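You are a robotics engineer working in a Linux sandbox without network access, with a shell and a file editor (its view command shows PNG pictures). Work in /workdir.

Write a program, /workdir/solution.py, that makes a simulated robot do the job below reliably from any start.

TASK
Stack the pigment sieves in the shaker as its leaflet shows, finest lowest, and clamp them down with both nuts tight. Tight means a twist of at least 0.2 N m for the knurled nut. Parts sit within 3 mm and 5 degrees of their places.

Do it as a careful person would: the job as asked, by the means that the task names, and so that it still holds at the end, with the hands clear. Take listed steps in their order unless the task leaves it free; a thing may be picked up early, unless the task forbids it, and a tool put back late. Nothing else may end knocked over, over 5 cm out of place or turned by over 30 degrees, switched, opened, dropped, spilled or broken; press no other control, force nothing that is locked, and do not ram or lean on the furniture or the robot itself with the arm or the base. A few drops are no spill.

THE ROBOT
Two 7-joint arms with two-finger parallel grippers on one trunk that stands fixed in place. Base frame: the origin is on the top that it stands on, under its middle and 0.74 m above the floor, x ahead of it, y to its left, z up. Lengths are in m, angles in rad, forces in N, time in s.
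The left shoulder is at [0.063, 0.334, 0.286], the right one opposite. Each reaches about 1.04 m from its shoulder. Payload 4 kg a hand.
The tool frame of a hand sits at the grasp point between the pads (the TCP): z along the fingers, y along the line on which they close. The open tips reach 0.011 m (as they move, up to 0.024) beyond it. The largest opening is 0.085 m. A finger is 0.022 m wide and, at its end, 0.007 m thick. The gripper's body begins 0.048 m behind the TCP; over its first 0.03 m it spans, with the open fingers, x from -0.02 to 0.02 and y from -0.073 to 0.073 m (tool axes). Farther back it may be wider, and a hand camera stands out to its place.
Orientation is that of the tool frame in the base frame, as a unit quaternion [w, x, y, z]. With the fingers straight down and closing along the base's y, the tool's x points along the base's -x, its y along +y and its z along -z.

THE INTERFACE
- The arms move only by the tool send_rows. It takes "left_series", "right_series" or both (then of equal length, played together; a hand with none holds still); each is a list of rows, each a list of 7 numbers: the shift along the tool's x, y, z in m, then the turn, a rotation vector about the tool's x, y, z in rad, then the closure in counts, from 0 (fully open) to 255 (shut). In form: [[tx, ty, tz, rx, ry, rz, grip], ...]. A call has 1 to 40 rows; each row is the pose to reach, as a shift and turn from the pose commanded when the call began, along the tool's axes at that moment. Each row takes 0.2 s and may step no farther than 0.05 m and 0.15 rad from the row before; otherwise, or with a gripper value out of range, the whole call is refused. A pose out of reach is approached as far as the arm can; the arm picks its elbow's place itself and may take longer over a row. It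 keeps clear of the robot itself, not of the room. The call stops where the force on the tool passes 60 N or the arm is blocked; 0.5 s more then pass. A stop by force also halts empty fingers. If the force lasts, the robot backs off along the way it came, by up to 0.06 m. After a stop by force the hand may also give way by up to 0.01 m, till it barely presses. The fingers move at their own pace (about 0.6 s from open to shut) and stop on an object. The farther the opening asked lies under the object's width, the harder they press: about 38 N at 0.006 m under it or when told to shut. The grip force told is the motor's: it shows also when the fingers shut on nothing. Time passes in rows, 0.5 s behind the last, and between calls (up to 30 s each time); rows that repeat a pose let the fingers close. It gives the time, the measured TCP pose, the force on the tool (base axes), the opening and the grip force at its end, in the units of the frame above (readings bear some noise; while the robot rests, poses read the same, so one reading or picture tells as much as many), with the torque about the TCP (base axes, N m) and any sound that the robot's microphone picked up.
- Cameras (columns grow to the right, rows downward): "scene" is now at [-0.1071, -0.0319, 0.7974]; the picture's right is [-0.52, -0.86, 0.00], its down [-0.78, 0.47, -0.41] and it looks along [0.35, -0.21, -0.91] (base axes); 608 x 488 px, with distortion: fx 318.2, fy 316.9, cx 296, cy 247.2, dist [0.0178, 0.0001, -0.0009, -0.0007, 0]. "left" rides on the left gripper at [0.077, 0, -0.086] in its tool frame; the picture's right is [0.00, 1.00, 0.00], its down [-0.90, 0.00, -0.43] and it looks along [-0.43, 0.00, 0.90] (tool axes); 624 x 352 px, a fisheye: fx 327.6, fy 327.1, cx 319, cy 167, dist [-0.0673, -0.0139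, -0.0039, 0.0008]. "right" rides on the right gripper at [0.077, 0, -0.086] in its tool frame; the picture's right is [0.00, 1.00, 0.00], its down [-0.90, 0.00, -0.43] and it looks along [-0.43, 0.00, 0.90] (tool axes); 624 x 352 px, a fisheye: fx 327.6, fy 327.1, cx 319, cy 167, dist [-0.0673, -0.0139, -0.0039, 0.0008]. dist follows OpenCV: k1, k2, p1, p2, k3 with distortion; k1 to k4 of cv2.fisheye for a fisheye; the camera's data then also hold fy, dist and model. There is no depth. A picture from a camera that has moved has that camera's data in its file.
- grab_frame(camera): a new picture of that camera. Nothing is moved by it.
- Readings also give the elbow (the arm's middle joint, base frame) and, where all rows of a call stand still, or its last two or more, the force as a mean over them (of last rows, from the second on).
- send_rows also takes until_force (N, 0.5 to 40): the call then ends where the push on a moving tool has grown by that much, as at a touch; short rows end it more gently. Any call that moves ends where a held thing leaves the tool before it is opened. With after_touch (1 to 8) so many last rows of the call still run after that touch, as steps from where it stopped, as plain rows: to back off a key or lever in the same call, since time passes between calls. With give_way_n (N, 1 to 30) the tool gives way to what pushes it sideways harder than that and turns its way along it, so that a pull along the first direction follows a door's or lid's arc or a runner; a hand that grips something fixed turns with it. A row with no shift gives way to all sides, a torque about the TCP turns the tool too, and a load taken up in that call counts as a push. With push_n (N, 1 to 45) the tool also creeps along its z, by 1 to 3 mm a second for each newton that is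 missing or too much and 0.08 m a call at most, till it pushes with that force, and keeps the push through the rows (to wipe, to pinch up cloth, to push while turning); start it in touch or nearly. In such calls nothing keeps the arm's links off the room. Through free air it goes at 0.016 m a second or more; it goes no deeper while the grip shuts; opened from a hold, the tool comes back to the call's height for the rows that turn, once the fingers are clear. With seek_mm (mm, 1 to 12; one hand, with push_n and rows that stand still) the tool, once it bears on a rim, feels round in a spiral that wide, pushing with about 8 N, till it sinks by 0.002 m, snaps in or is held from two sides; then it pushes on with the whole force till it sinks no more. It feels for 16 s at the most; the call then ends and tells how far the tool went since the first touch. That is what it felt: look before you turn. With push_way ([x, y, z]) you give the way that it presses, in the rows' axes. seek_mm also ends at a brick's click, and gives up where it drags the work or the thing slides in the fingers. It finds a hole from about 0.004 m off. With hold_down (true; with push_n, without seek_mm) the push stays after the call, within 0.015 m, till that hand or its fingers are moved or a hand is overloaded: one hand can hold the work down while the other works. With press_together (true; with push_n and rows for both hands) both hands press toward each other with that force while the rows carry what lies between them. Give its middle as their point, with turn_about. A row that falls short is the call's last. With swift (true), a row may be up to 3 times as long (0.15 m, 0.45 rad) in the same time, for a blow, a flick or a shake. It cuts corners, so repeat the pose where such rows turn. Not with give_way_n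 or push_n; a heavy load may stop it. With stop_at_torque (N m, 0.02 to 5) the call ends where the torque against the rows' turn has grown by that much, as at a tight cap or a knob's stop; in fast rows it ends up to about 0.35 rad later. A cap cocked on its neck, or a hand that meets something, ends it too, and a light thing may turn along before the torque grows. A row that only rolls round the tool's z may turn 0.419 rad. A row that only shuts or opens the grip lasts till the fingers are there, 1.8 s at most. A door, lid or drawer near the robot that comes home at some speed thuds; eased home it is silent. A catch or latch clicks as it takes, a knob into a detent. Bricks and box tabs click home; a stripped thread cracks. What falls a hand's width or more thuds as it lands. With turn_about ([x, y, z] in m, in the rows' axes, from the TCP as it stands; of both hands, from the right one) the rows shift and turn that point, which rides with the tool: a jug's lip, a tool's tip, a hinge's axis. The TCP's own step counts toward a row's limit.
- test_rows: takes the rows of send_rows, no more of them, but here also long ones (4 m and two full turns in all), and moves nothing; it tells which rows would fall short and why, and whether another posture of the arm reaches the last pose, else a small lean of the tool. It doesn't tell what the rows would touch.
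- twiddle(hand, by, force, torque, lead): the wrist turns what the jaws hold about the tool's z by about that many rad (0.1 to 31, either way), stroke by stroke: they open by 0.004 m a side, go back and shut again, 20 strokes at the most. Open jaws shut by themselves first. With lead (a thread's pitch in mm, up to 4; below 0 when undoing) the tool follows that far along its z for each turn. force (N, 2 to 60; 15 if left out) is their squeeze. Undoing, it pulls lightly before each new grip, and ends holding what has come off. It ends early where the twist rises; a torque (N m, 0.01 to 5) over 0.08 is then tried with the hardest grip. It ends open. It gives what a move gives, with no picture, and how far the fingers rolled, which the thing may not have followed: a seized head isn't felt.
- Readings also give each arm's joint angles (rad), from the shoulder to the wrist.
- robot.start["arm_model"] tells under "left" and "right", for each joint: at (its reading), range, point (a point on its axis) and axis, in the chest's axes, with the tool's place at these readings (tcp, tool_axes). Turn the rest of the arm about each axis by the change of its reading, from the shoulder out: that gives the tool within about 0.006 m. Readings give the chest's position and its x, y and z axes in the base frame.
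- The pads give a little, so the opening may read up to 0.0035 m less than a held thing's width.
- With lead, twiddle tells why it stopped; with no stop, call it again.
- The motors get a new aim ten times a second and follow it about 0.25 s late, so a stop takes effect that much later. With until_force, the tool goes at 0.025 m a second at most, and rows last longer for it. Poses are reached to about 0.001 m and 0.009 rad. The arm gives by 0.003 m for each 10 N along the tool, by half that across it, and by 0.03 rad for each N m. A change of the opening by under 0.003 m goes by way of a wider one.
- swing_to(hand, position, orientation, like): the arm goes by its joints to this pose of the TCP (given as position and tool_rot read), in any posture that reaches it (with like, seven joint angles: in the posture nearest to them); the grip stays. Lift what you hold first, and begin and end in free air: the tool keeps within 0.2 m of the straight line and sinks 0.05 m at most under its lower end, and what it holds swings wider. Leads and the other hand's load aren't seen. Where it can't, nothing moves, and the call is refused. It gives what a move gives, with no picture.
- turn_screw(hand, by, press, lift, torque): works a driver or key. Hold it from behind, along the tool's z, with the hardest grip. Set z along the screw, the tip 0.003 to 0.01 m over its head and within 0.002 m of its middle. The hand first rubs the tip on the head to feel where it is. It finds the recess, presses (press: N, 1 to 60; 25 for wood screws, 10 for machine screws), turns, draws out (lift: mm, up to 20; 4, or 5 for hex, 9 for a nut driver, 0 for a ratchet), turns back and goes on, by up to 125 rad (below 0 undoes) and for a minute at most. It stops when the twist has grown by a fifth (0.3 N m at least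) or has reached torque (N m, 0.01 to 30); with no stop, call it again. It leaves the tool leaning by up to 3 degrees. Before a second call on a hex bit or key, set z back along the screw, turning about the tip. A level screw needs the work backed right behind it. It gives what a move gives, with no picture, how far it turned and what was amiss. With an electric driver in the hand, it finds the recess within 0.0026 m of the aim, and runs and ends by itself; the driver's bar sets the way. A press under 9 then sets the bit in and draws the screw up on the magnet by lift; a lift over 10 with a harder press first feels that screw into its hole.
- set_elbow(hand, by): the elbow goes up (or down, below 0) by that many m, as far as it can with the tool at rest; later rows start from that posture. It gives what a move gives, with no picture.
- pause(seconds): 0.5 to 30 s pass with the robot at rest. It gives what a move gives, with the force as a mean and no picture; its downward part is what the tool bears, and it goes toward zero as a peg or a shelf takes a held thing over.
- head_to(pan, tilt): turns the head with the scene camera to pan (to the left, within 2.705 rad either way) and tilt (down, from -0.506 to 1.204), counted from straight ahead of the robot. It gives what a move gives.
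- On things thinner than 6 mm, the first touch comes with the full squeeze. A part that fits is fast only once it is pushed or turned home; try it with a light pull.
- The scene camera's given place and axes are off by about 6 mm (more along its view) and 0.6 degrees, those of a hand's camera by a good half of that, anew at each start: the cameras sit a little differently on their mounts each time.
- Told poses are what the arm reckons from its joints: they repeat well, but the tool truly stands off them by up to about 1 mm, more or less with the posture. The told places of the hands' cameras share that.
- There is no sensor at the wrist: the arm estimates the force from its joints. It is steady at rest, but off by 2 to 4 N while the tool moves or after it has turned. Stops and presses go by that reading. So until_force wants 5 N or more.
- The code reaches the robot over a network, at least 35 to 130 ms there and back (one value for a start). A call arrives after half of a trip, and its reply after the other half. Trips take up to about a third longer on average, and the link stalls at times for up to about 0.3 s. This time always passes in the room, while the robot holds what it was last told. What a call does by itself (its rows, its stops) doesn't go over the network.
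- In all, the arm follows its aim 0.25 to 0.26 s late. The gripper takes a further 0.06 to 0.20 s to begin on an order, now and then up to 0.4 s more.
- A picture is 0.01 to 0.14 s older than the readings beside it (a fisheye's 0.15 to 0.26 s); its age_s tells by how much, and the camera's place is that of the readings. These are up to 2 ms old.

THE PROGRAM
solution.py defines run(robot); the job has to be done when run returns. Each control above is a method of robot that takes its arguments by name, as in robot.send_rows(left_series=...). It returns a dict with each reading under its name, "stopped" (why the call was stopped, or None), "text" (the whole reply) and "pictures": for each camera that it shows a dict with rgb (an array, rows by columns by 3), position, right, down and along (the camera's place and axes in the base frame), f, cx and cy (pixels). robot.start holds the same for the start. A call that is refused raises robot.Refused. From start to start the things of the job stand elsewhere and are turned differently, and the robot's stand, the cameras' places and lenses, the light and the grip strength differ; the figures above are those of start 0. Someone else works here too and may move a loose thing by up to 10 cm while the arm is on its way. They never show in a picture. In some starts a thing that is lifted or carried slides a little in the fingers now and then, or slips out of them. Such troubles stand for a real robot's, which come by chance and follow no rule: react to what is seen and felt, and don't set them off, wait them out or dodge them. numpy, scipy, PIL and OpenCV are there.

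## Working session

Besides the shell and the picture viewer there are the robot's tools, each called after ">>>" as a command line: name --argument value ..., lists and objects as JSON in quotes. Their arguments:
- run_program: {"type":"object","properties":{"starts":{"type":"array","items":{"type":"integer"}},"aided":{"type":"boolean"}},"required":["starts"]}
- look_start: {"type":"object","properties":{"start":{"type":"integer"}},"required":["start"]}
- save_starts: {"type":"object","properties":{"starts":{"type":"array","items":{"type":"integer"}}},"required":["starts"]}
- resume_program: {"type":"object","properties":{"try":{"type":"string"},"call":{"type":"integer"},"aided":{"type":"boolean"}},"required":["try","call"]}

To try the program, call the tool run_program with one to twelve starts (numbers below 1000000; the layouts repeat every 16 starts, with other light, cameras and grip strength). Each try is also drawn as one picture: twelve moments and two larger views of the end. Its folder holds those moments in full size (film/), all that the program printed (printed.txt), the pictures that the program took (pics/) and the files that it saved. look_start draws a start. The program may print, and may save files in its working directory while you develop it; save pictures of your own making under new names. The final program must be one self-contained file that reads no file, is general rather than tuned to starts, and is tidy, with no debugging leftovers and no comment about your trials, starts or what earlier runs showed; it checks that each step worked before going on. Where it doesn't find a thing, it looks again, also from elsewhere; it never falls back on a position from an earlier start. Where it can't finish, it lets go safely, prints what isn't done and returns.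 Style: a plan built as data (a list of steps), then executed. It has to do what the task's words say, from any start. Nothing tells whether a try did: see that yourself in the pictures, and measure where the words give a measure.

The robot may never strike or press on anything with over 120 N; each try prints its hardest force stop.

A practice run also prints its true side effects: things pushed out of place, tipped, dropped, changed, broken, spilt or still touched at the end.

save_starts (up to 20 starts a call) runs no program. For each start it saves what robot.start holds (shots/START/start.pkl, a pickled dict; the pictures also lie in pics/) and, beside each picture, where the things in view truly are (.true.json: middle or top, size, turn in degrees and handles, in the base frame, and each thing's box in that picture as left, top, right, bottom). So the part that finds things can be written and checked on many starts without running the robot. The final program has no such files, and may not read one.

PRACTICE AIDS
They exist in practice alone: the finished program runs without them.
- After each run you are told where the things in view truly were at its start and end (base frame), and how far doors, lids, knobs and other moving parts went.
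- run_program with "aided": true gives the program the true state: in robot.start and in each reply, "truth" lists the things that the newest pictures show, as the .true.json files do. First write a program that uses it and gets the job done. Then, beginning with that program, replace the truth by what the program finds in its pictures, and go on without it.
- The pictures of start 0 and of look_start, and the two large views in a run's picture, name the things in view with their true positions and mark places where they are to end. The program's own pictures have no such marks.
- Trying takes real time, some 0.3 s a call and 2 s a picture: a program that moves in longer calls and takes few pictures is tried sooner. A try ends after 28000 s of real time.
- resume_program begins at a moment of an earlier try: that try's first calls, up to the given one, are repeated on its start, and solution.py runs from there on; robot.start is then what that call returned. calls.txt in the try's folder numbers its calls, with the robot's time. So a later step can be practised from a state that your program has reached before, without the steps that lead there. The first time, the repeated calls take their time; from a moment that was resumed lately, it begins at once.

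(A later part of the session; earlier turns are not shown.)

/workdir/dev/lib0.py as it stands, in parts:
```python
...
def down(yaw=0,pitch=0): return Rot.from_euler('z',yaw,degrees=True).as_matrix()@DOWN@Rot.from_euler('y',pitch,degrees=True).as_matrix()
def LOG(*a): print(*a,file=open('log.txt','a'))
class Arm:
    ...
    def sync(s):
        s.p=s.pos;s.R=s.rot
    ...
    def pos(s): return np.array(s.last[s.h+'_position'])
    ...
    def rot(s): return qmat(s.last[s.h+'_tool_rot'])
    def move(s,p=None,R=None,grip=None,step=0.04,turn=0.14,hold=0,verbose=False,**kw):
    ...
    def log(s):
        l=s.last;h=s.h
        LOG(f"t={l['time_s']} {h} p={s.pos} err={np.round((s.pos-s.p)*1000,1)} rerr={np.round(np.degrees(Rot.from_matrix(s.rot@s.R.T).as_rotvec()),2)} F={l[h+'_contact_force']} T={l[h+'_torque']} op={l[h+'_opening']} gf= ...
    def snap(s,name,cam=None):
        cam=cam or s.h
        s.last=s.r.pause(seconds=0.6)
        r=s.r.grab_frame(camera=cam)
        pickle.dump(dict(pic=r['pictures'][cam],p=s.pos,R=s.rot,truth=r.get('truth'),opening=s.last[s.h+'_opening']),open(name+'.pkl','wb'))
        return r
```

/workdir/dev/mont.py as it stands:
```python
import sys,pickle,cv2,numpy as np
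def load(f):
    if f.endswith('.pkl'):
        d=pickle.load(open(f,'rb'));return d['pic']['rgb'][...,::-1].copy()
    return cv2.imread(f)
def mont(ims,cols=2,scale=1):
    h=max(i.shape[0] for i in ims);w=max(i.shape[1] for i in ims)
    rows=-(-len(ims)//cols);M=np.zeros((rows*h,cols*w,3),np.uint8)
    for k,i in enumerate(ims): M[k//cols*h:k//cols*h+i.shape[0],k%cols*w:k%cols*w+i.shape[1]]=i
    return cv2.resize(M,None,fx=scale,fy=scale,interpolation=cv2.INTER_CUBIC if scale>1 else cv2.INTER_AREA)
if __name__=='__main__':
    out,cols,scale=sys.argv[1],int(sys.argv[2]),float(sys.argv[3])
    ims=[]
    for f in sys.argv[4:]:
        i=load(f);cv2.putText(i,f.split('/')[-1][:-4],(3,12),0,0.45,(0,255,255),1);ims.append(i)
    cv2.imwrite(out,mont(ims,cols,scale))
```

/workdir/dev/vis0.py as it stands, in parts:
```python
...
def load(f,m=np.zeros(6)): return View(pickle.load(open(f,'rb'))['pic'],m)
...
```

View /workdir/v/a.png

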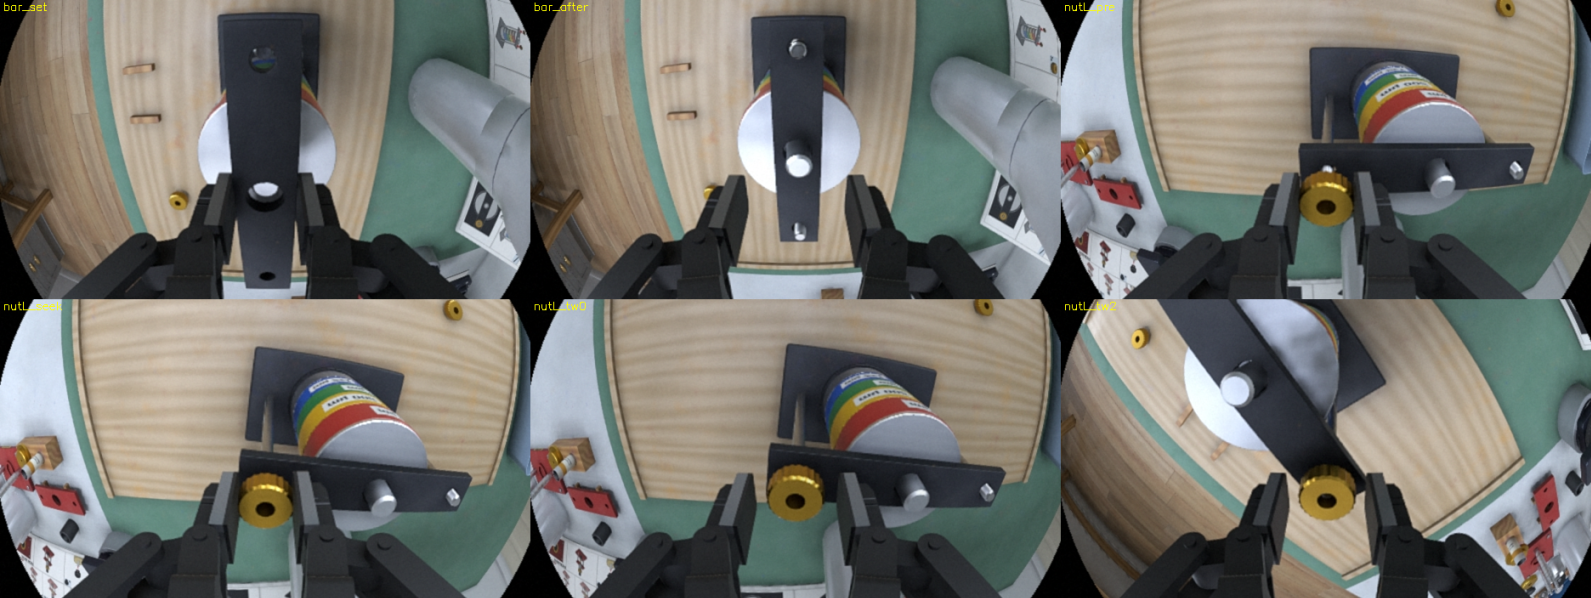

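```bash
cd /workdir; grep -E ' 192.9 ' runs/007_start0/calls.txt; python3 - <<'EOF'
import pickle
d=pickle.load(open('runs/007_start0/nutL_tw3.pkl','rb'))
print([t for t in d['truth'] if 'nut' in t['name'] or 'bar' in t['name']])
s=open('dev/lib0.py').read()
s+='''
    def go(s,p,R=None,n=3,tol=.0003,**kw):
        R=s.R if R is None else R
        for i in range(n):
            s.sync();s.move(p,R,**kw)
            if np.linalg.norm(s.pos-p)<tol or s.last['stopped']: break
        s.R=R
def tr(a,names,near,rel=True):
    r=a.r.grab_frame(camera='right')
    ts=[t for t in r['truth'] if any(n in t['name'] for n in names)]
    t=min(ts,key=lambda t:np.linalg.norm(np.array(t['centre'])-near))
    LOG('   ',t['name'],t['centre'],t['yaw'],t['tilt'],t['foot_top_z'],'rel',np.round((t['centre']-a.pos)*1000,1),[(u['name'][-4:],u['centre'],u['yaw'],u['tilt']) for u in r['truth'] if u['name'][-4:] in('base',' bar')])
    return np.array(t['centre'])
def extra(r): LOG('EXTRA',{k:v for k,v in r.items() if not k.startswith(('left','right','chest','head','stopped in','time')) and k not in('text','truth','pictures')})
'''
open('dev/lib0.py','w').write(s)
EOF
cat dev/lib0.py > solution.py; cat >> solution.py <<'EOF'
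def run(robot):
    a=Arm(robot,'right');l=Arm(robot,'left')
    B=np.array([.2716,-.3308]);off=np.array([.0006,-.0008])
    for n,p,q,e in (('nutL',[.391,-.186],B+[0,.06],0),('nutR',[.391,-.474],B-[0,.06],.001)):
        LOG('==',n)
        p=p+off
        a.go([*p,0.23],down(180),n=1,grip=120)
        a.go([*p,0.1],n=1);a.snap(n+'_above')
        a.go([*p,0.036]);a.move(grip=255)
        a.go([*p,0.06],n=1);a.snap(n+'_lift')
        a.go([*p,0.23],n=1);a.go([*q,0.23],n=1)
        rel=tr(a,['nut'],a.pos)[:2]+off-a.pos[:2]+[e,0]
        a.go([*(q-rel),0.212]);a.snap(n+'_pre')
        a.go([*(q-rel),0.197],n=1,until_force=6,step=.001);a.snap(n+'_set');tr(a,['nut'],a.pos)
        for k in range(2):
            r=a.last=robot.twiddle(hand='right',by=14,force=15,torque=.07,lead=1.25);a.sync();a.log();extra(r);tr(a,['nut'],a.pos);a.snap(n+f'_tw{k}')
        a.move(grip=120);a.go([*q,.23],n=1);a.snap(n+'_after')
    for tq in (.07,.3,.3):
      for q in (B+[0,.06],B-[0,.06]):
        LOG('== tq',tq)
        a.go([*q,.23],down(180),n=1,grip=120);c=tr(a,['nut'],a.pos)
        a.go([*(c[:2]+off),c[2]+.02])
        r=a.last=robot.twiddle(hand='right',by=12,force=15,torque=tq,lead=1.25);a.sync();a.log();extra(r);tr(a,['nut'],a.pos)
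        a.move(grip=120);a.go([*a.pos[:2],.23],n=1)
    a.go([*B,.23],down(180));a.snap('end')
    print(r['text'][-400:])
EOF
```

```text
189 192.9 s send_rows
[{'name': 'clamp bar', 'centre': [0.267, -0.319, 0.168], 'size': [0.15, 0.028, 0.008], 'yaw': 81.0, 'tilt': 4, 'foot_top_z': [0.159, 0.177]}, {'name': 'knurled nut', 'centre': [0.391, -0.474, 0.017], 'size': [0.026, 0.026, 0.015], 'yaw': -90.0, 'tilt': 0, 'foot_top_z': [0.009, 0.024]}, {'name': 'knurled nut', 'centre': [0.276, -0.26, 0.176], 'size': [0.026, 0.026, 0.015], 'yaw': 122.0, 'tilt': 0, 'foot_top_z': [0.169, 0.184]}]
```

>>> resume_program --try "007_start0" --call 189 --aided true

```text
start 0: the program ran to its end; ended at 719 s after 127 calls; force stops 0; side effects: none; picture: runs/008_start0/film.png
truly, at the start (base frame, m): catch pan middle [0.206, -0.085, 0.026], turned 90.0 degrees; test sieve middle [0.321, -0.575, 0.026], turned 112.0 degrees; test sieve middle [0.261, -0.19, 0.026], turned 77.0 degrees; test sieve middle [0.241, -0.475, 0.026], turned 103.0 degrees; test sieve middle [0.336, -0.09, 0.026], turned 68.0 degrees; sieve cover middle [0.201, -0.575, 0.026], turned 90.0 degrees; clamp bar middle [0.416, -0.33, 0.023], turned 90.0 degrees; knurled nut middle [0.391, -0.474, 0.017], turned -90.0 degrees; knurled nut middle [0.391, -0.186, 0.017], turned -90.0 degrees; painting t-shirt middle [0.312, -0.774, 0.038], its own corners (two of the hem, then the upper outer ends) [[0.32, -0.854, 0.006], [0.309, -0.782, 0.005], [0.41, -0.725, 0.005], [0.236, -0.829, 0.005]], the middle of its top edge [0.336, -0.686, 0.012], 20% lying open; basket middle [0.321, -0.778, 0.035], turned 0.0 degrees; sieve shaker base middle [0.271, -0.33, 0.094], turned 90.0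 degrees; sieve board middle [0.301, -0.33, 0.01], turned 90.0 degrees; empty paint tube middle [0.211, 0.098, 0.045], turned 90.0 degrees
truly, at the end (base frame, m): catch pan middle [0.27, -0.329, 0.037], turned 89.0 degrees; test sieve middle [0.27, -0.329, 0.063], turned 110.0 degrees; test sieve middle [0.27, -0.33, 0.089], turned 76.0 degrees; test sieve middle [0.27, -0.329, 0.115], turned 106.0 degrees; test sieve middle [0.27, -0.33, 0.141], turned 68.0 degrees; sieve cover middle [0.27, -0.329, 0.168], turned 89.0 degrees; clamp bar middle [0.27, -0.329, 0.165], turned 89.0 degrees; knurled nut middle [0.27, -0.389, 0.177], turned -62.0 degrees; knurled nut middle [0.271, -0.269, 0.176], turned 51.0 degrees; sieve shaker base middle [0.27, -0.329, 0.094], turned 89.0 degrees; sieve board middle [0.301, -0.33, 0.01], turned 90.0 degrees; brass nozzle middle [0.211, 0.158, 0.029], turned 90.0 degrees; empty paint tube middle [0.211, 0.098, 0.045], turned 90.0 degrees; leaflet middle [-0.146, -0.298, 0.133], turned 96.0 degrees
 0.21, 0.14]
right_opening: 0.0374
right_gripper_force: 0.1
right_joint angles: [-1.504, 0.709, -1.906, 2.288, 0.716, 1.234, -0.791]
right_elbow: [0.064, -0.6002, 0.609]
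chest position: [0.0001, 0.0002, 0.2856]
chest axes: [[1.0, 0.0, 0.0], [0.0, 1.0, 0.0], [0.0, 0.0, 1.0]]
head pan, tilt: [-0.543, 1.152]
fingers rolled: 0.017
strokes: 2
stopped: the twist at the wrist rose to the torque asked for
```

```bash
cd /workdir; cat > dev/lg.sh <<'EOF'
#!/bin/bash
d=$(ls -d /workdir/runs/* | tail -1)
sed -E 's/ q=\[[^]]*\]//; s/ rerr=\[[^]]*\]//; s/ +/ /g; s/ stop=None//; s/ right//; s/\(right hand\): the force.*//; s/\[ /[/g; s/ \]/]/g; s/, /,/g' $d/log.txt
EOF
chmod +x dev/lg.sh; dev/lg.sh > v/l.txt; sed -n 1,14p v/l.txt | cut -d' ' -f1-7;  grep -E '==|rel|EXTRA|err=.0. 0. 0.. .*op=0.03' v/l.txt
```

```text
== nutL
t=196.7 p=[0.3917 -0.1868 0.2296] err=[0.1 -0. -0.4]
t=198.0 p=[0.3909 -0.1861 0.0997] err=[-0.7 0.7 -0.3]
t=200.2 p=[0.3919 -0.1866 0.036] err=[0.3 0.2 -0.]
t=201.0 p=[0.3918 -0.1866 0.0357] err=[0.2 0.2 -0.3]
t=201.8 p=[0.3916 -0.1878 0.0357] err=[0. -1. -0.3]
t=203.5 p=[0.3916 -0.1878 0.0358] err=[0. -1. -0.2]
t=204.4 p=[0.391 -0.1866 0.0603] err=[-0.6 0.2 0.3]
t=207.2 p=[0.3923 -0.186 0.2303] err=[0.7 0.8 0.3]
t=209.3 p=[0.272 -0.27 0.2303] err=[0.4 0.8 0.3]
 knurled nut [0.271,-0.27,0.211] -90.0 1 [0.203,0.219]
t=210.1 p=[0.2709 -0.2694 0.2113] err=[-1.1 0.6 -0.7]
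t=210.9 p=[0.2727 -0.2703 0.2126] err=[0.7 -0.3 0.6]
t=211.7 p=[0.2717 -0.2696 0.2117] err=[-0.3 0.4 -0.3]
== nutL
 knurled nut [0.271,-0.27,0.211] -90.0 1 [0.203,0.219] rel [-1. 0. -19.3] [(' bar',[0.272,-0.331,0.166],90.0,0),('base',[0.271,-0.33,0.094],90.0,0)]
 knurled nut [0.271,-0.27,0.184] -90.0 0 [0.177,0.192] rel [-0.9 -0.1 -19.4] [(' bar',[0.272,-0.331,0.166],90.0,0),('base',[0.271,-0.33,0.094],90.0,0)]
t=277.5 p=[0.2714 -0.27 0.2007] err=[0. 0. 0.] F=[-0.6,0.5,0.1] T=[-0.07,0.08,-0.17] op=0.0382 gf=0.0
EXTRA {'stopped': None,'fingers rolled': 13.998,'strokes': 6}
 knurled nut [0.271,-0.27,0.182] -172.0 0 [0.174,0.189] rel [-0.4 0. -18.7] [(' bar',[0.272,-0.331,0.166],90.0,0),('base',[0.271,-0.33,0.094],90.0,0)]
t=337.7 p=[0.2714 -0.2694 0.199] err=[0. 0. 0.] F=[-0.7,2.4,1.1] T=[-0.39,0.17,-0.44] op=0.0378 gf=0.0
EXTRA {'stopped': None,'fingers rolled': 13.439,'strokes': 5}
 knurled nut [0.271,-0.27,0.179] 139.0 0 [0.171,0.186] rel [-0.4 -0.6 -20.] [(' bar',[0.272,-0.33,0.166],90.0,0),('base',[0.271,-0.33,0.094],90.0,0)]
== nutR
 knurled nut [0.272,-0.392,0.21] -89.0 2 [0.202,0.218] rel [-0.2 -0.1 -19.3] [(' bar',[0.272,-0.33,0.166],90.0,0),('base',[0.271,-0.33,0.094],90.0,0)]
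 knurled nut [0.27,-0.39,0.184] -90.0 0 [0.177,0.192] rel [-0.3 -0.1 -19.6] [(' bar',[0.27,-0.331,0.166],89.0,0),('base',[0.27,-0.33,0.094],89.0,0)]
t=425.0 p=[0.2698 -0.3899 0.2014] err=[0. 0. 0.] F=[0.8,0.4,0.1] T=[-0.32,0.2,-0.01] op=0.0382 gf=0.1
EXTRA {'stopped': None,'fingers rolled': 13.998,'strokes': 6}
 knurled nut [0.27,-0.39,0.182] -172.0 0 [0.174,0.189] rel [0.2 -0.1 -19.4] [(' bar',[0.27,-0.331,0.166],89.0,0),('base',[0.27,-0.33,0.094],89.0,0)]
t=486.8 p=[0.2705 -0.3903 0.199] err=[0. 0. 0.] F=[1.9,3.1,1.3] T=[-0.67,0.73,-0.3] op=0.0382 gf=0.1
EXTRA {'stopped': None,'fingers rolled': 13.963,'strokes': 5}
 knurled nut [0.27,-0.39,0.179] 108.0 0 [0.171,0.186] rel [-0.5 0.3 -20.] [(' bar',[0.27,-0.331,0.166],89.0,0),('base',[0.27,-0.33,0.094],89.0,0)]
== tq 0.07
 knurled nut [0.271,-0.27,0.179] 138.0 0 [0.171,0.186] rel [-1.1 0. -50.6] [(' bar',[0.27,-0.331,0.166],89.0,0),('base',[0.27,-0.33,0.094],89.0,0)]
t=558.7 p=[0.2707 -0.2687 0.1963] err=[0. 0. 0.] F=[1.1,-0.1,-0.2] T=[-0.12,0.13,-0.01] op=0.0386 gf=0.0 stop=the twist at the wrist rose to the torque asked for
EXTRA {'stopped': 'the twist at the wrist rose to the torque asked for','fingers rolled': 10.891,'strokes': 6}
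 knurled nut [0.271,-0.27,0.177] -154.0 0 [0.169,0.184] rel [0.3 -1.3 -19.3] [(' bar',[0.27,-0.329,0.166],90.0,1),('base',[0.27,-0.33,0.094],89.0,0)]
== tq 0.07
 knurled nut [0.27,-0.39,0.179] 108.0 0 [0.171,0.186] rel [-1.7 1.1 -50.4] [(' bar',[0.27,-0.329,0.166],90.0,1),('base',[0.27,-0.33,0.094],89.0,0)]
t=612.6 p=[0.2696 -0.3895 0.1981] err=[0. 0. 0.] F=[0.4,0.7,-0.3] T=[-0.15,-0.02,-0.1] op=0.0359 gf=0.1 stop=the twist at the wrist rose to the torque asked for
EXTRA {'stopped': 'the twist at the wrist rose to the torque asked for','fingers rolled': 5.986,'strokes': 6}
 knurled nut [0.27,-0.39,0.178] 113.0 0 [0.17,0.185] rel [0.4 -0.5 -20.1] [(' bar',[0.27,-0.329,0.166],89.0,0),('base',[0.27,-0.33,0.094],89.0,0)]
== tq 0.3
 knurled nut [0.271,-0.27,0.177] -154.0 0 [0.169,0.184] rel [-0.6 0.7 -52.8] [(' bar',[0.27,-0.329,0.166],89.0,0),('base',[0.27,-0.33,0.094],89.0,0)]
t=645.2 p=[0.2713 -0.2695 0.1963] err=[0. 0. 0.] F=[0.9,-0.7,0.3] T=[0.03,0.02,-0.01] op=0.0367 gf=0.0 stop=the twist at the wrist rose to the torque asked for
EXTRA {'stopped': 'the twist at the wrist rose to the torque asked for','fingers rolled': 2.653,'strokes': 4}
 knurled nut [0.271,-0.269,0.176] 52.0 0 [0.169,0.184] rel [-0.3 0.5 -20.3] [(' bar',[0.27,-0.329,0.165],89.0,1),('base',[0.27,-0.329,0.094],89.0,0)]
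== tq 0.3
 knurled nut [0.27,-0.389,0.178] 113.0 0 [0.17,0.185] rel [-2.2 0.6 -52.5] [(' bar',[0.27,-0.329,0.165],89.0,1),('base',[0.27,-0.329,0.094],89.0,0)]
t=677.5 p=[0.2697 -0.3896 0.1974] err=[0. 0. 0.] F=[0.8,0.8,-0.8] T=[-0.24,0.02,0.13] op=0.0359 gf=0.1 stop=the twist at the wrist rose to the torque asked for
EXTRA {'stopped': 'the twist at the wrist rose to the torque asked for','fingers rolled': 2.985,'strokes': 4}
 knurled nut [0.27,-0.389,0.177] -62.0 0 [0.17,0.185] rel [0.3 0.6 -20.4] [(' bar',[0.27,-0.329,0.165],89.0,0),('base',[0.27,-0.329,0.094],89.0,0)]
== tq 0.3
 knurled nut [0.271,-0.269,0.176] 52.0 0 [0.169,0.184] rel [-0.6 2.8 -53.9] [(' bar',[0.27,-0.329,0.165],89.0,0),('base',[0.27,-0.329,0.094],89.0,0)]
t=695.7 p=[0.2716 -0.2695 0.1964] err=[0. 0. 0.] F=[2.4,-0.3,0.8] T=[-0.04,0.23,0.17] op=0.0378 gf=0.0 stop=the twist at the wrist rose to the torque asked for
EXTRA {'stopped': 'the twist at the wrist rose to the torque asked for','fingers rolled': 0.192,'strokes': 2}
 knurled nut [0.271,-0.269,0.176] 51.0 0 [0.169,0.184] rel [-0.6 0.5 -20.4] [(' bar',[0.27,-0.329,0.165],89.0,0),('base',[0.27,-0.329,0.094],89.0,0)]
== tq 0.3
 knurled nut [0.27,-0.389,0.177] -62.0 0 [0.17,0.185] rel [-1.6 2.5 -52.7] [(' bar',[0.27,-0.329,0.165],89.0,0),('base',[0.27,-0.329,0.094],89.0,0)]
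t=712.9 p=[0.2713 -0.3893 0.1973] err=[0. 0. 0.] F=[1.2,0.2,0.4] T=[-0.31,0.21,0.14] op=0.0374 gf=0.1 stop=the twist at the wrist rose to the torque asked for
EXTRA {'stopped': 'the twist at the wrist rose to the torque asked for','fingers rolled': 0.017,'strokes': 2}
 knurled nut [0.27,-0.389,0.177] -62.0 0 [0.17,0.185] rel [-1.3 0.3 -20.3] [(' bar',[0.27,-0.329,0.165],89.0,0),('base',[0.27,-0.329,0.094],89.0,0)]
```

```bash
cd /workdir; for d in runs/*; do echo $d $(stat -c %y $d/solution.py | cut -c12-19) $(ls -tr --full-time $d/*.pkl | sed -n '1p;$p' | awk '{print substr($7,1,8)}') $(stat -c %y $d/film.png | cut -c12-19) $(ls $d/pics/*.png | wc -l); done; df -h . | tail -1; python3 - <<'EOF'
import pickle,json
for n in 'pan_above pan_lift pan_over pan_after blue_above blue_lift'.split():
    d=pickle.load(open(f'runs/006_start0/{n}.pkl','rb'))
    print(n,[t['centre'] for t in d['truth'] if t['name']=='test sieve' and t['centre'][1]<-.5])
zs=set()
for i in range(20):
    for t in json.load(open(f'shots/{i}/pics/000_scene.true.json'))['things']:
        if 'foot_top_z' in t: zs.add((t['name'],tuple(t['foot_top_z']),tuple(t['size'])))
print(sorted(zs))
EOF
cd dev; python3 - <<'EOF'
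from mont import *
ims=[pickle.load(open(f'../shots/{i}/start.pkl','rb'))['pictures']['right']['rgb'][...,::-1] for i in range(20)]
cv2.imwrite('../v/a.png',mont(ims,4,.62))
EOF
```

```text
runs/002_start0 22:17:41 22:17:48 22:19:04 00:00:00 23
runs/003_start0 22:20:18 22:20:29 22:21:47 00:00:00 18
runs/004_start0 22:23:35 22:23:48 22:27:17 00:00:00 37
runs/005_start0 22:29:01 22:29:15 22:33:59 00:00:00 57
runs/006_start0 22:35:50 22:36:05 22:41:01 00:00:00 70
runs/007_start0 22:42:54 22:46:49 23:01:06 00:00:00 44
runs/008_start0 23:02:33 23:03:45 23:23:11 00:00:00 35
/dev/vda        252G  1.7G   80G   3% /
pan_above [[0.321, -0.575, 0.026]]
pan_lift [[0.321, -0.575, 0.026]]
pan_over [[0.321, -0.575, 0.026]]
pan_after [[0.321, -0.575, 0.026]]
blue_above [[0.394, -0.544, 0.026]]
blue_lift [[0.423, -0.548, 0.026]]
[('basket', (0.0, 0.07), (0.28, 0.22, 0.07)), ('brass nozzle', (0.008, 0.049), (0.052, 0.052, 0.041)), ('catch pan', (0.009, 0.043), (0.076, 0.076, 0.034)), ('clamp bar', (0.019, 0.027), (0.15, 0.028, 0.008)), ('empty paint tube', (0.004, 0.086), (0.02, 0.02, 0.082)), ('knurled nut', (0.009, 0.024), (0.026, 0.026, 0.015)), ('sieve board', (0.0, 0.019), (0.62, 0.33, 0.019)), ('sieve cover', (0.009, 0.043), (0.076, 0.076, 0.034)), ('sieve shaker base', (0.009, 0.179), (0.16, 0.1, 0.169)), ('test sieve', (0.009, 0.043), (0.076, 0.076, 0.034))]
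```

View /workdir/v/a.png

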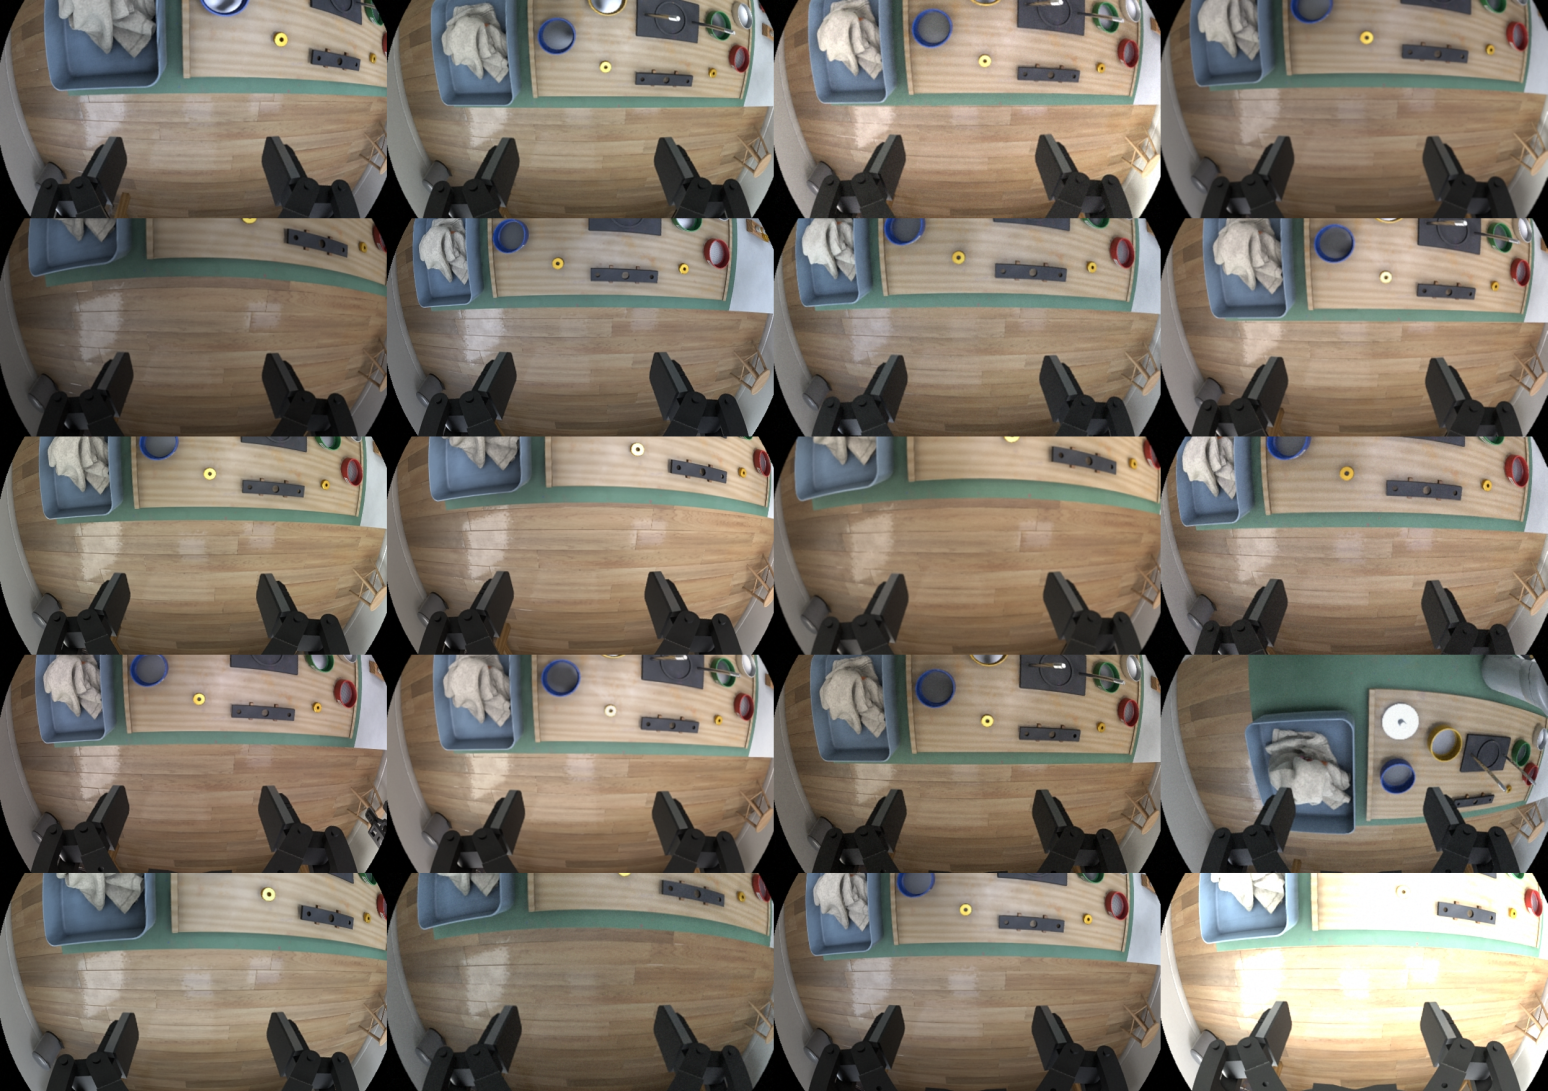

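>>> save_starts --starts '[20,21,22,23,24,25,26,27,28,29,30,31,32,33,34,35,36,37,38,39]'

```text
shots/20: start.pkl, pics/000_scene.true.json, pics/000_right.true.json, pics/000_left.true.json
shots/21: start.pkl, pics/000_scene.true.json, pics/000_right.true.json, pics/000_left.true.json
shots/22: start.pkl, pics/000_scene.true.json, pics/000_right.true.json, pics/000_left.true.json
shots/23: start.pkl, pics/000_scene.true.json, pics/000_right.true.json, pics/000_left.true.json
shots/24: start.pkl, pics/000_scene.true.json, pics/000_right.true.json, pics/000_left.true.json
shots/25: start.pkl, pics/000_scene.true.json, pics/000_right.true.json, pics/000_left.true.json
shots/26: start.pkl, pics/000_scene.true.json, pics/000_right.true.json, pics/000_left.true.json
shots/27: start.pkl, pics/000_scene.true.json, pics/000_right.true.json, pics/000_left.true.json
shots/28: start.pkl, pics/000_scene.true.json, pics/000_right.true.json, pics/000_left.true.json
shots/29: start.pkl, pics/000_scene.true.json, pics/000_right.true.json, pics/000_left.true.json
shots/30: start.pkl, pics/000_scene.true.json, pics/000_right.true.json, pics/000_left.true.json
shots/31: start.pkl, pics/000_scene.true.json, pics/000_right.true.json, pics/000_left.true.json
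shots/32: start.pkl, pics/000_scene.true.json, pics/000_right.true.json, pics/000_left.true.json
shots/33: start.pkl, pics/000_scene.true.json, pics/000_right.true.json, pics/000_left.true.json
shots/34: start.pkl, pics/000_scene.true.json, pics/000_right.true.json, pics/000_left.true.json
shots/35: start.pkl, pics/000_scene.true.json, pics/000_right.true.json, pics/000_left.true.json
shots/36: start.pkl, pics/000_scene.true.json, pics/000_right.true.json, pics/000_left.true.json
shots/37: start.pkl, pics/000_scene.true.json, pics/000_right.true.json, pics/000_left.true.json
shots/38: start.pkl, pics/000_scene.true.json, pics/000_right.true.json, pics/000_left.true.json
shots/39: start.pkl, pics/000_scene.true.json, pics/000_right.true.json, pics/000_left.true.json
```

>>> save_starts --starts '[40,41,42,43,44,45,46,47,48,49,50,51,52,53,54,55,56,57,58,59]'

```text
shots/40: start.pkl, pics/000_scene.true.json, pics/000_right.true.json, pics/000_left.true.json
shots/41: start.pkl, pics/000_scene.true.json, pics/000_right.true.json, pics/000_left.true.json
shots/42: start.pkl, pics/000_scene.true.json, pics/000_right.true.json, pics/000_left.true.json
shots/43: start.pkl, pics/000_scene.true.json, pics/000_right.true.json, pics/000_left.true.json
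shots/44: start.pkl, pics/000_scene.true.json, pics/000_right.true.json, pics/000_left.true.json
shots/45: start.pkl, pics/000_scene.true.json, pics/000_right.true.json, pics/000_left.true.json
shots/46: start.pkl, pics/000_scene.true.json, pics/000_right.true.json, pics/000_left.true.json
shots/47: start.pkl, pics/000_scene.true.json, pics/000_right.true.json, pics/000_left.true.json
shots/48: start.pkl, pics/000_scene.true.json, pics/000_right.true.json, pics/000_left.true.json
shots/49: start.pkl, pics/000_scene.true.json, pics/000_right.true.json, pics/000_left.true.json
shots/50: start.pkl, pics/000_scene.true.json, pics/000_right.true.json, pics/000_left.true.json
shots/51: start.pkl, pics/000_scene.true.json, pics/000_right.true.json, pics/000_left.true.json
shots/52: start.pkl, pics/000_scene.true.json, pics/000_right.true.json, pics/000_left.true.json
shots/53: start.pkl, pics/000_scene.true.json, pics/000_right.true.json, pics/000_left.true.json
shots/54: start.pkl, pics/000_scene.true.json, pics/000_right.true.json, pics/000_left.true.json
shots/55: start.pkl, pics/000_scene.true.json, pics/000_right.true.json, pics/000_left.true.json
shots/56: start.pkl, pics/000_scene.true.json, pics/000_right.true.json, pics/000_left.true.json
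shots/57: start.pkl, pics/000_scene.true.json, pics/000_right.true.json, pics/000_left.true.json
shots/58: start.pkl, pics/000_scene.true.json, pics/000_right.true.json, pics/000_left.true.json
shots/59: start.pkl, pics/000_scene.true.json, pics/000_right.true.json, pics/000_left.true.json
```

```bash
cd /workdir/dev; python3 - <<'EOF'
from mont import *
import json
st=[];pos=set()
for i in range(60):
    s=pickle.load(open(f'../shots/{i}/start.pkl','rb'))
    for t in json.load(open(f'../shots/{i}/pics/000_scene.true.json'))['things']: pos.add((t['name'],tuple(t['centre'])))
    im=s['pictures']['right']['rgb'].astype(np.float32);c=im[150:210,220:420]
    g=im.mean(2)
    st.append((i,*c.mean((0,1)),(c-cv2.GaussianBlur(c,(0,0),1.5)).std(),np.sort(abs(np.diff(g[230:300,150:230],axis=1)).max(1))[35]/c.mean()*100,s['pictures']['left']['rgb'][150:210,220:420].mean(),(im.min(2)>250).mean()*100))
st=np.array(st);np.set_printoptions(suppress=True,precision=1,linewidth=150)
print(len(pos))
b=st[:,1:4].mean(1)
for n,k in dict(bright=b,cast=st[:,1]/st[:,3]*10,green=st[:,2]/b*100,noise=st[:,4],sharp=st[:,5],left=st[:,6]).items():
    o=np.argsort(k);print(n,[(int(i),round(float(k[i]),1)) for i in np.r_[o[:5],o[-6:]]])
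o=np.argsort(b);sel=list(o[:3])+list(o[-5:])+list(np.argsort(st[:,4])[-2:])+list(np.argsort(st[:,5])[:2])
ims=[]
for i in sel:
    im=pickle.load(open(f'../shots/{i}/start.pkl','rb'))['pictures']['right']['rgb'][...,::-1].copy();cv2.putText(im,str(i),(290,330),0,1,(0,0,255),2);ims.append(im)
cv2.imwrite('../v/a.png',mont(ims,4,.55))
EOF
```

```text
15
bright [(39, 92.9), (4, 101.2), (47, 108.7), (57, 109.9), (28, 110.8), (48, 159.6), (51, 163.5), (42, 169.1), (49, 176.3), (30, 178.8), (19, 245.6)]
cast [(27, 8.5), (15, 9.9), (45, 10.8), (19, 11.1), (52, 11.2), (48, 14.1), (46, 14.2), (41, 14.3), (35, 14.7), (10, 15.1), (25, 15.3)]
green [(33, 98.0), (49, 98.5), (12, 98.8), (36, 98.9), (3, 99.1), (45, 104.4), (1, 104.4), (54, 104.4), (26, 105.0), (52, 105.0), (27, 106.2)]
noise [(39, 1.5), (41, 1.8), (3, 1.9), (37, 2.0), (43, 2.0), (14, 4.6), (30, 4.7), (27, 4.7), (52, 5.0), (42, 6.4), (15, 6.5)]
sharp [(58, 19.5), (43, 19.6), (20, 20.1), (48, 21.1), (3, 21.2), (22, 38.4), (42, 40.4), (47, 40.8), (51, 41.0), (56, 42.5), (29, 45.0)]
left [(33, 104.8), (32, 107.9), (46, 110.9), (39, 113.3), (41, 113.3), (9, 167.5), (11, 169.9), (48, 171.4), (7, 177.7), (30, 183.8), (6, 183.8)]
```

View /workdir/v/a.png

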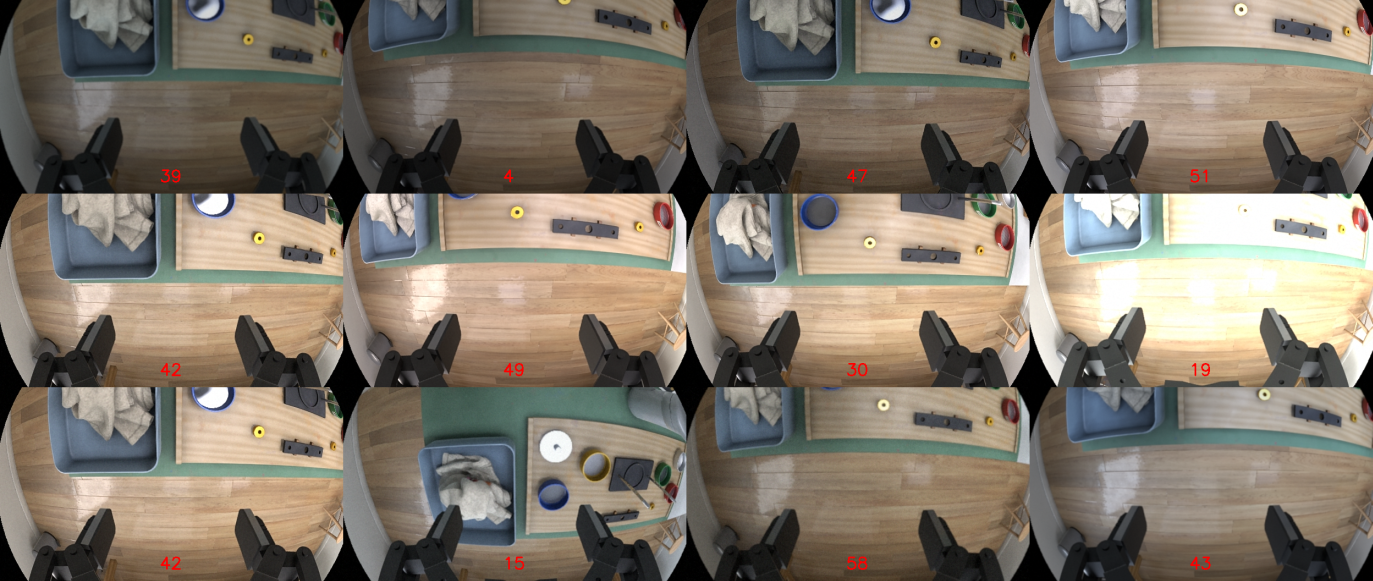

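```bash
cd /workdir; cat dev/lib0.py > solution.py; cat >> solution.py <<'EOF'
NAME=dict(pan='pan',blue='test',green='test',yellow='test',red='test',cover='cover',bar='bar',nutL='nut',nutR='nut',base='base')
P=dict(pan=[.206,-.085,.026],blue=[.321,-.575,.026],green=[.261,-.19,.026],yellow=[.241,-.475,.026],red=[.336,-.09,.026],cover=[0.201,-0.575,.026],bar=[.416,-.33,.023],nutL=[.391,-.186,.017],nutR=[.391,-.474,.017],base=[.271,-.33,.094])
P={k:np.array(v) for k,v in P.items()};T={}
def look(a,name,held=None):
    from scipy.optimize import linear_sum_assignment
    a.n+=1
    r=a.snap(f'{a.n:02d}_{name}')
    if held: P[held]=a.pos-[0,0,.02]
    ks=list(P);ts=r['truth']
    C=np.array([[np.linalg.norm(P[k]-t['centre'])**.5 if NAME[k] in t['name'] else 9 for t in ts] for k in ks])
    for i,j in zip(*linear_sum_assignment(C)):
        if C[i,j]<9:
            k=ks[i]
            if k!=held and C[i,j]**2>.004: print(f'[{a.last["time_s"]}] {name}: MOVED',k,P[k],ts[j]['centre'],ts[j]['yaw'],ts[j]['tilt'])
            P[k]=np.array(ts[j]['centre']);T[k]=ts[j]
    pickle.dump(T,open(f'{a.n:02d}_{name}.true','wb'))
def run(robot):
    a=Arm(robot,'right');l=Arm(robot,'left')
    l.move([0.42,0.25,0.36])
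    for y in (0,90,180,270):
        R=down(y);a.go(np.array([.31,-.33,.24])+.04*R[:,0],R,n=1);look(a,f'survey{y}')
    top=.055
    for n in list(P)[:-1]:
        ring=NAME[n] in('pan','test')
        for att in range(3):
            LOG('==',n)
            def pose():
                y=90 if P[n][1]<-.32 else 270
                if n=='bar': y=T[n]['yaw']%180
                if n[:3]=='nut' or n=='cover': y=180
                return P[n][:2]+([.036,0] if ring else 0),down(y)
            a.go([*a.pos[:2],.23],n=1)
            for _ in range(3):
                p,R=pose();a.go([*p,.23],R,n=1,grip=120);a.go([*p,.13],R,n=1);look(a,n+'_above')
                if np.linalg.norm(pose()[0]-p)<.003: break
            h=.02 if ring else dict(cover=.019,bar=.02).get(n,.019)
            a.go([*p,P[n][2]+h],R,n=1);a.move(grip=255);t0=a.last['time_s']
            if a.last['right_opening']<.001: print(n,'MISSED');a.go([*p,.2],R,n=1,grip=120);look(a,n+'_miss');continue
            rel0=R.T@(P[n]-a.pos);p0=a.pos
            B=P['base'][:2]+[0,dict(nutL=.06,nutR=-.06).get(n,0)]
            if n=='bar': R=down(90)
            zc=dict(cover=.169,bar=.166,nutL=.1845,nutR=.1845).get(n,top-.017)
            zpre=zc+h+dict(bar=.042).get(n,.028)
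            q=B+([.036,0] if ring else 0)
            path=[[*p,.1],[.40,p[1],.1],[.40,B[1],.1],[.40,B[1],max(zpre,.1)],[*q,max(zpre,.1)]]
            lost=False
            for i,w in enumerate(path):
                a.go(w,R if i else a.R,n=1)
                if a.last['right_opening']<.001:
                    print(f'[{a.last["time_s"]}] {n} DROPPED leg {i} after {a.last["time_s"]-t0:.1f}s at',a.pos,'from',p0,(a.last['stopped'] or '')[:18]);lost=True;break
                if i in(0,4):
                    look(a,n+('_lift' if i==0 else '_pre'),n);rel=a.rot.T@(P[n]-a.pos)
                    if np.linalg.norm(rel-rel0)>.0025 or T[n]['tilt']>2: print(f'[{a.last["time_s"]}] {n} SLID leg {i}',np.round((rel-rel0)*1000,1),'tilt',T[n]['tilt'])
                    rel0=rel
            if not lost: break
            P[n]=a.pos*[1,1,0];a.go([*a.pos[:2],.22],n=1,grip=120);look(a,n+'_lost')
            if T[n]['tilt']>10: print('GIVE UP');return
        g=np.r_[B,zc]-R@rel0
        a.go(g+[0,0,dict(bar=.027).get(n,.011)],R,n=2)
        a.go(g-[0,0,.004],R,n=1,until_force=6,step=.002)
        if a.pos[2]-g[2]>.0025 and n[:3]!='nut':
            print(n,'seek',np.round((a.pos-g)*1000,1));a.move(hold=3,push_n=6,seek_mm=2)
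        a.move(grip=170 if ring else 120);P[n]=np.r_[B,zc]
        a.go([*a.pos[:2],a.pos[2]+.045],R,n=1);look(a,n+'_after')
        top+=.026
EOF
```

```text
(no output)
```

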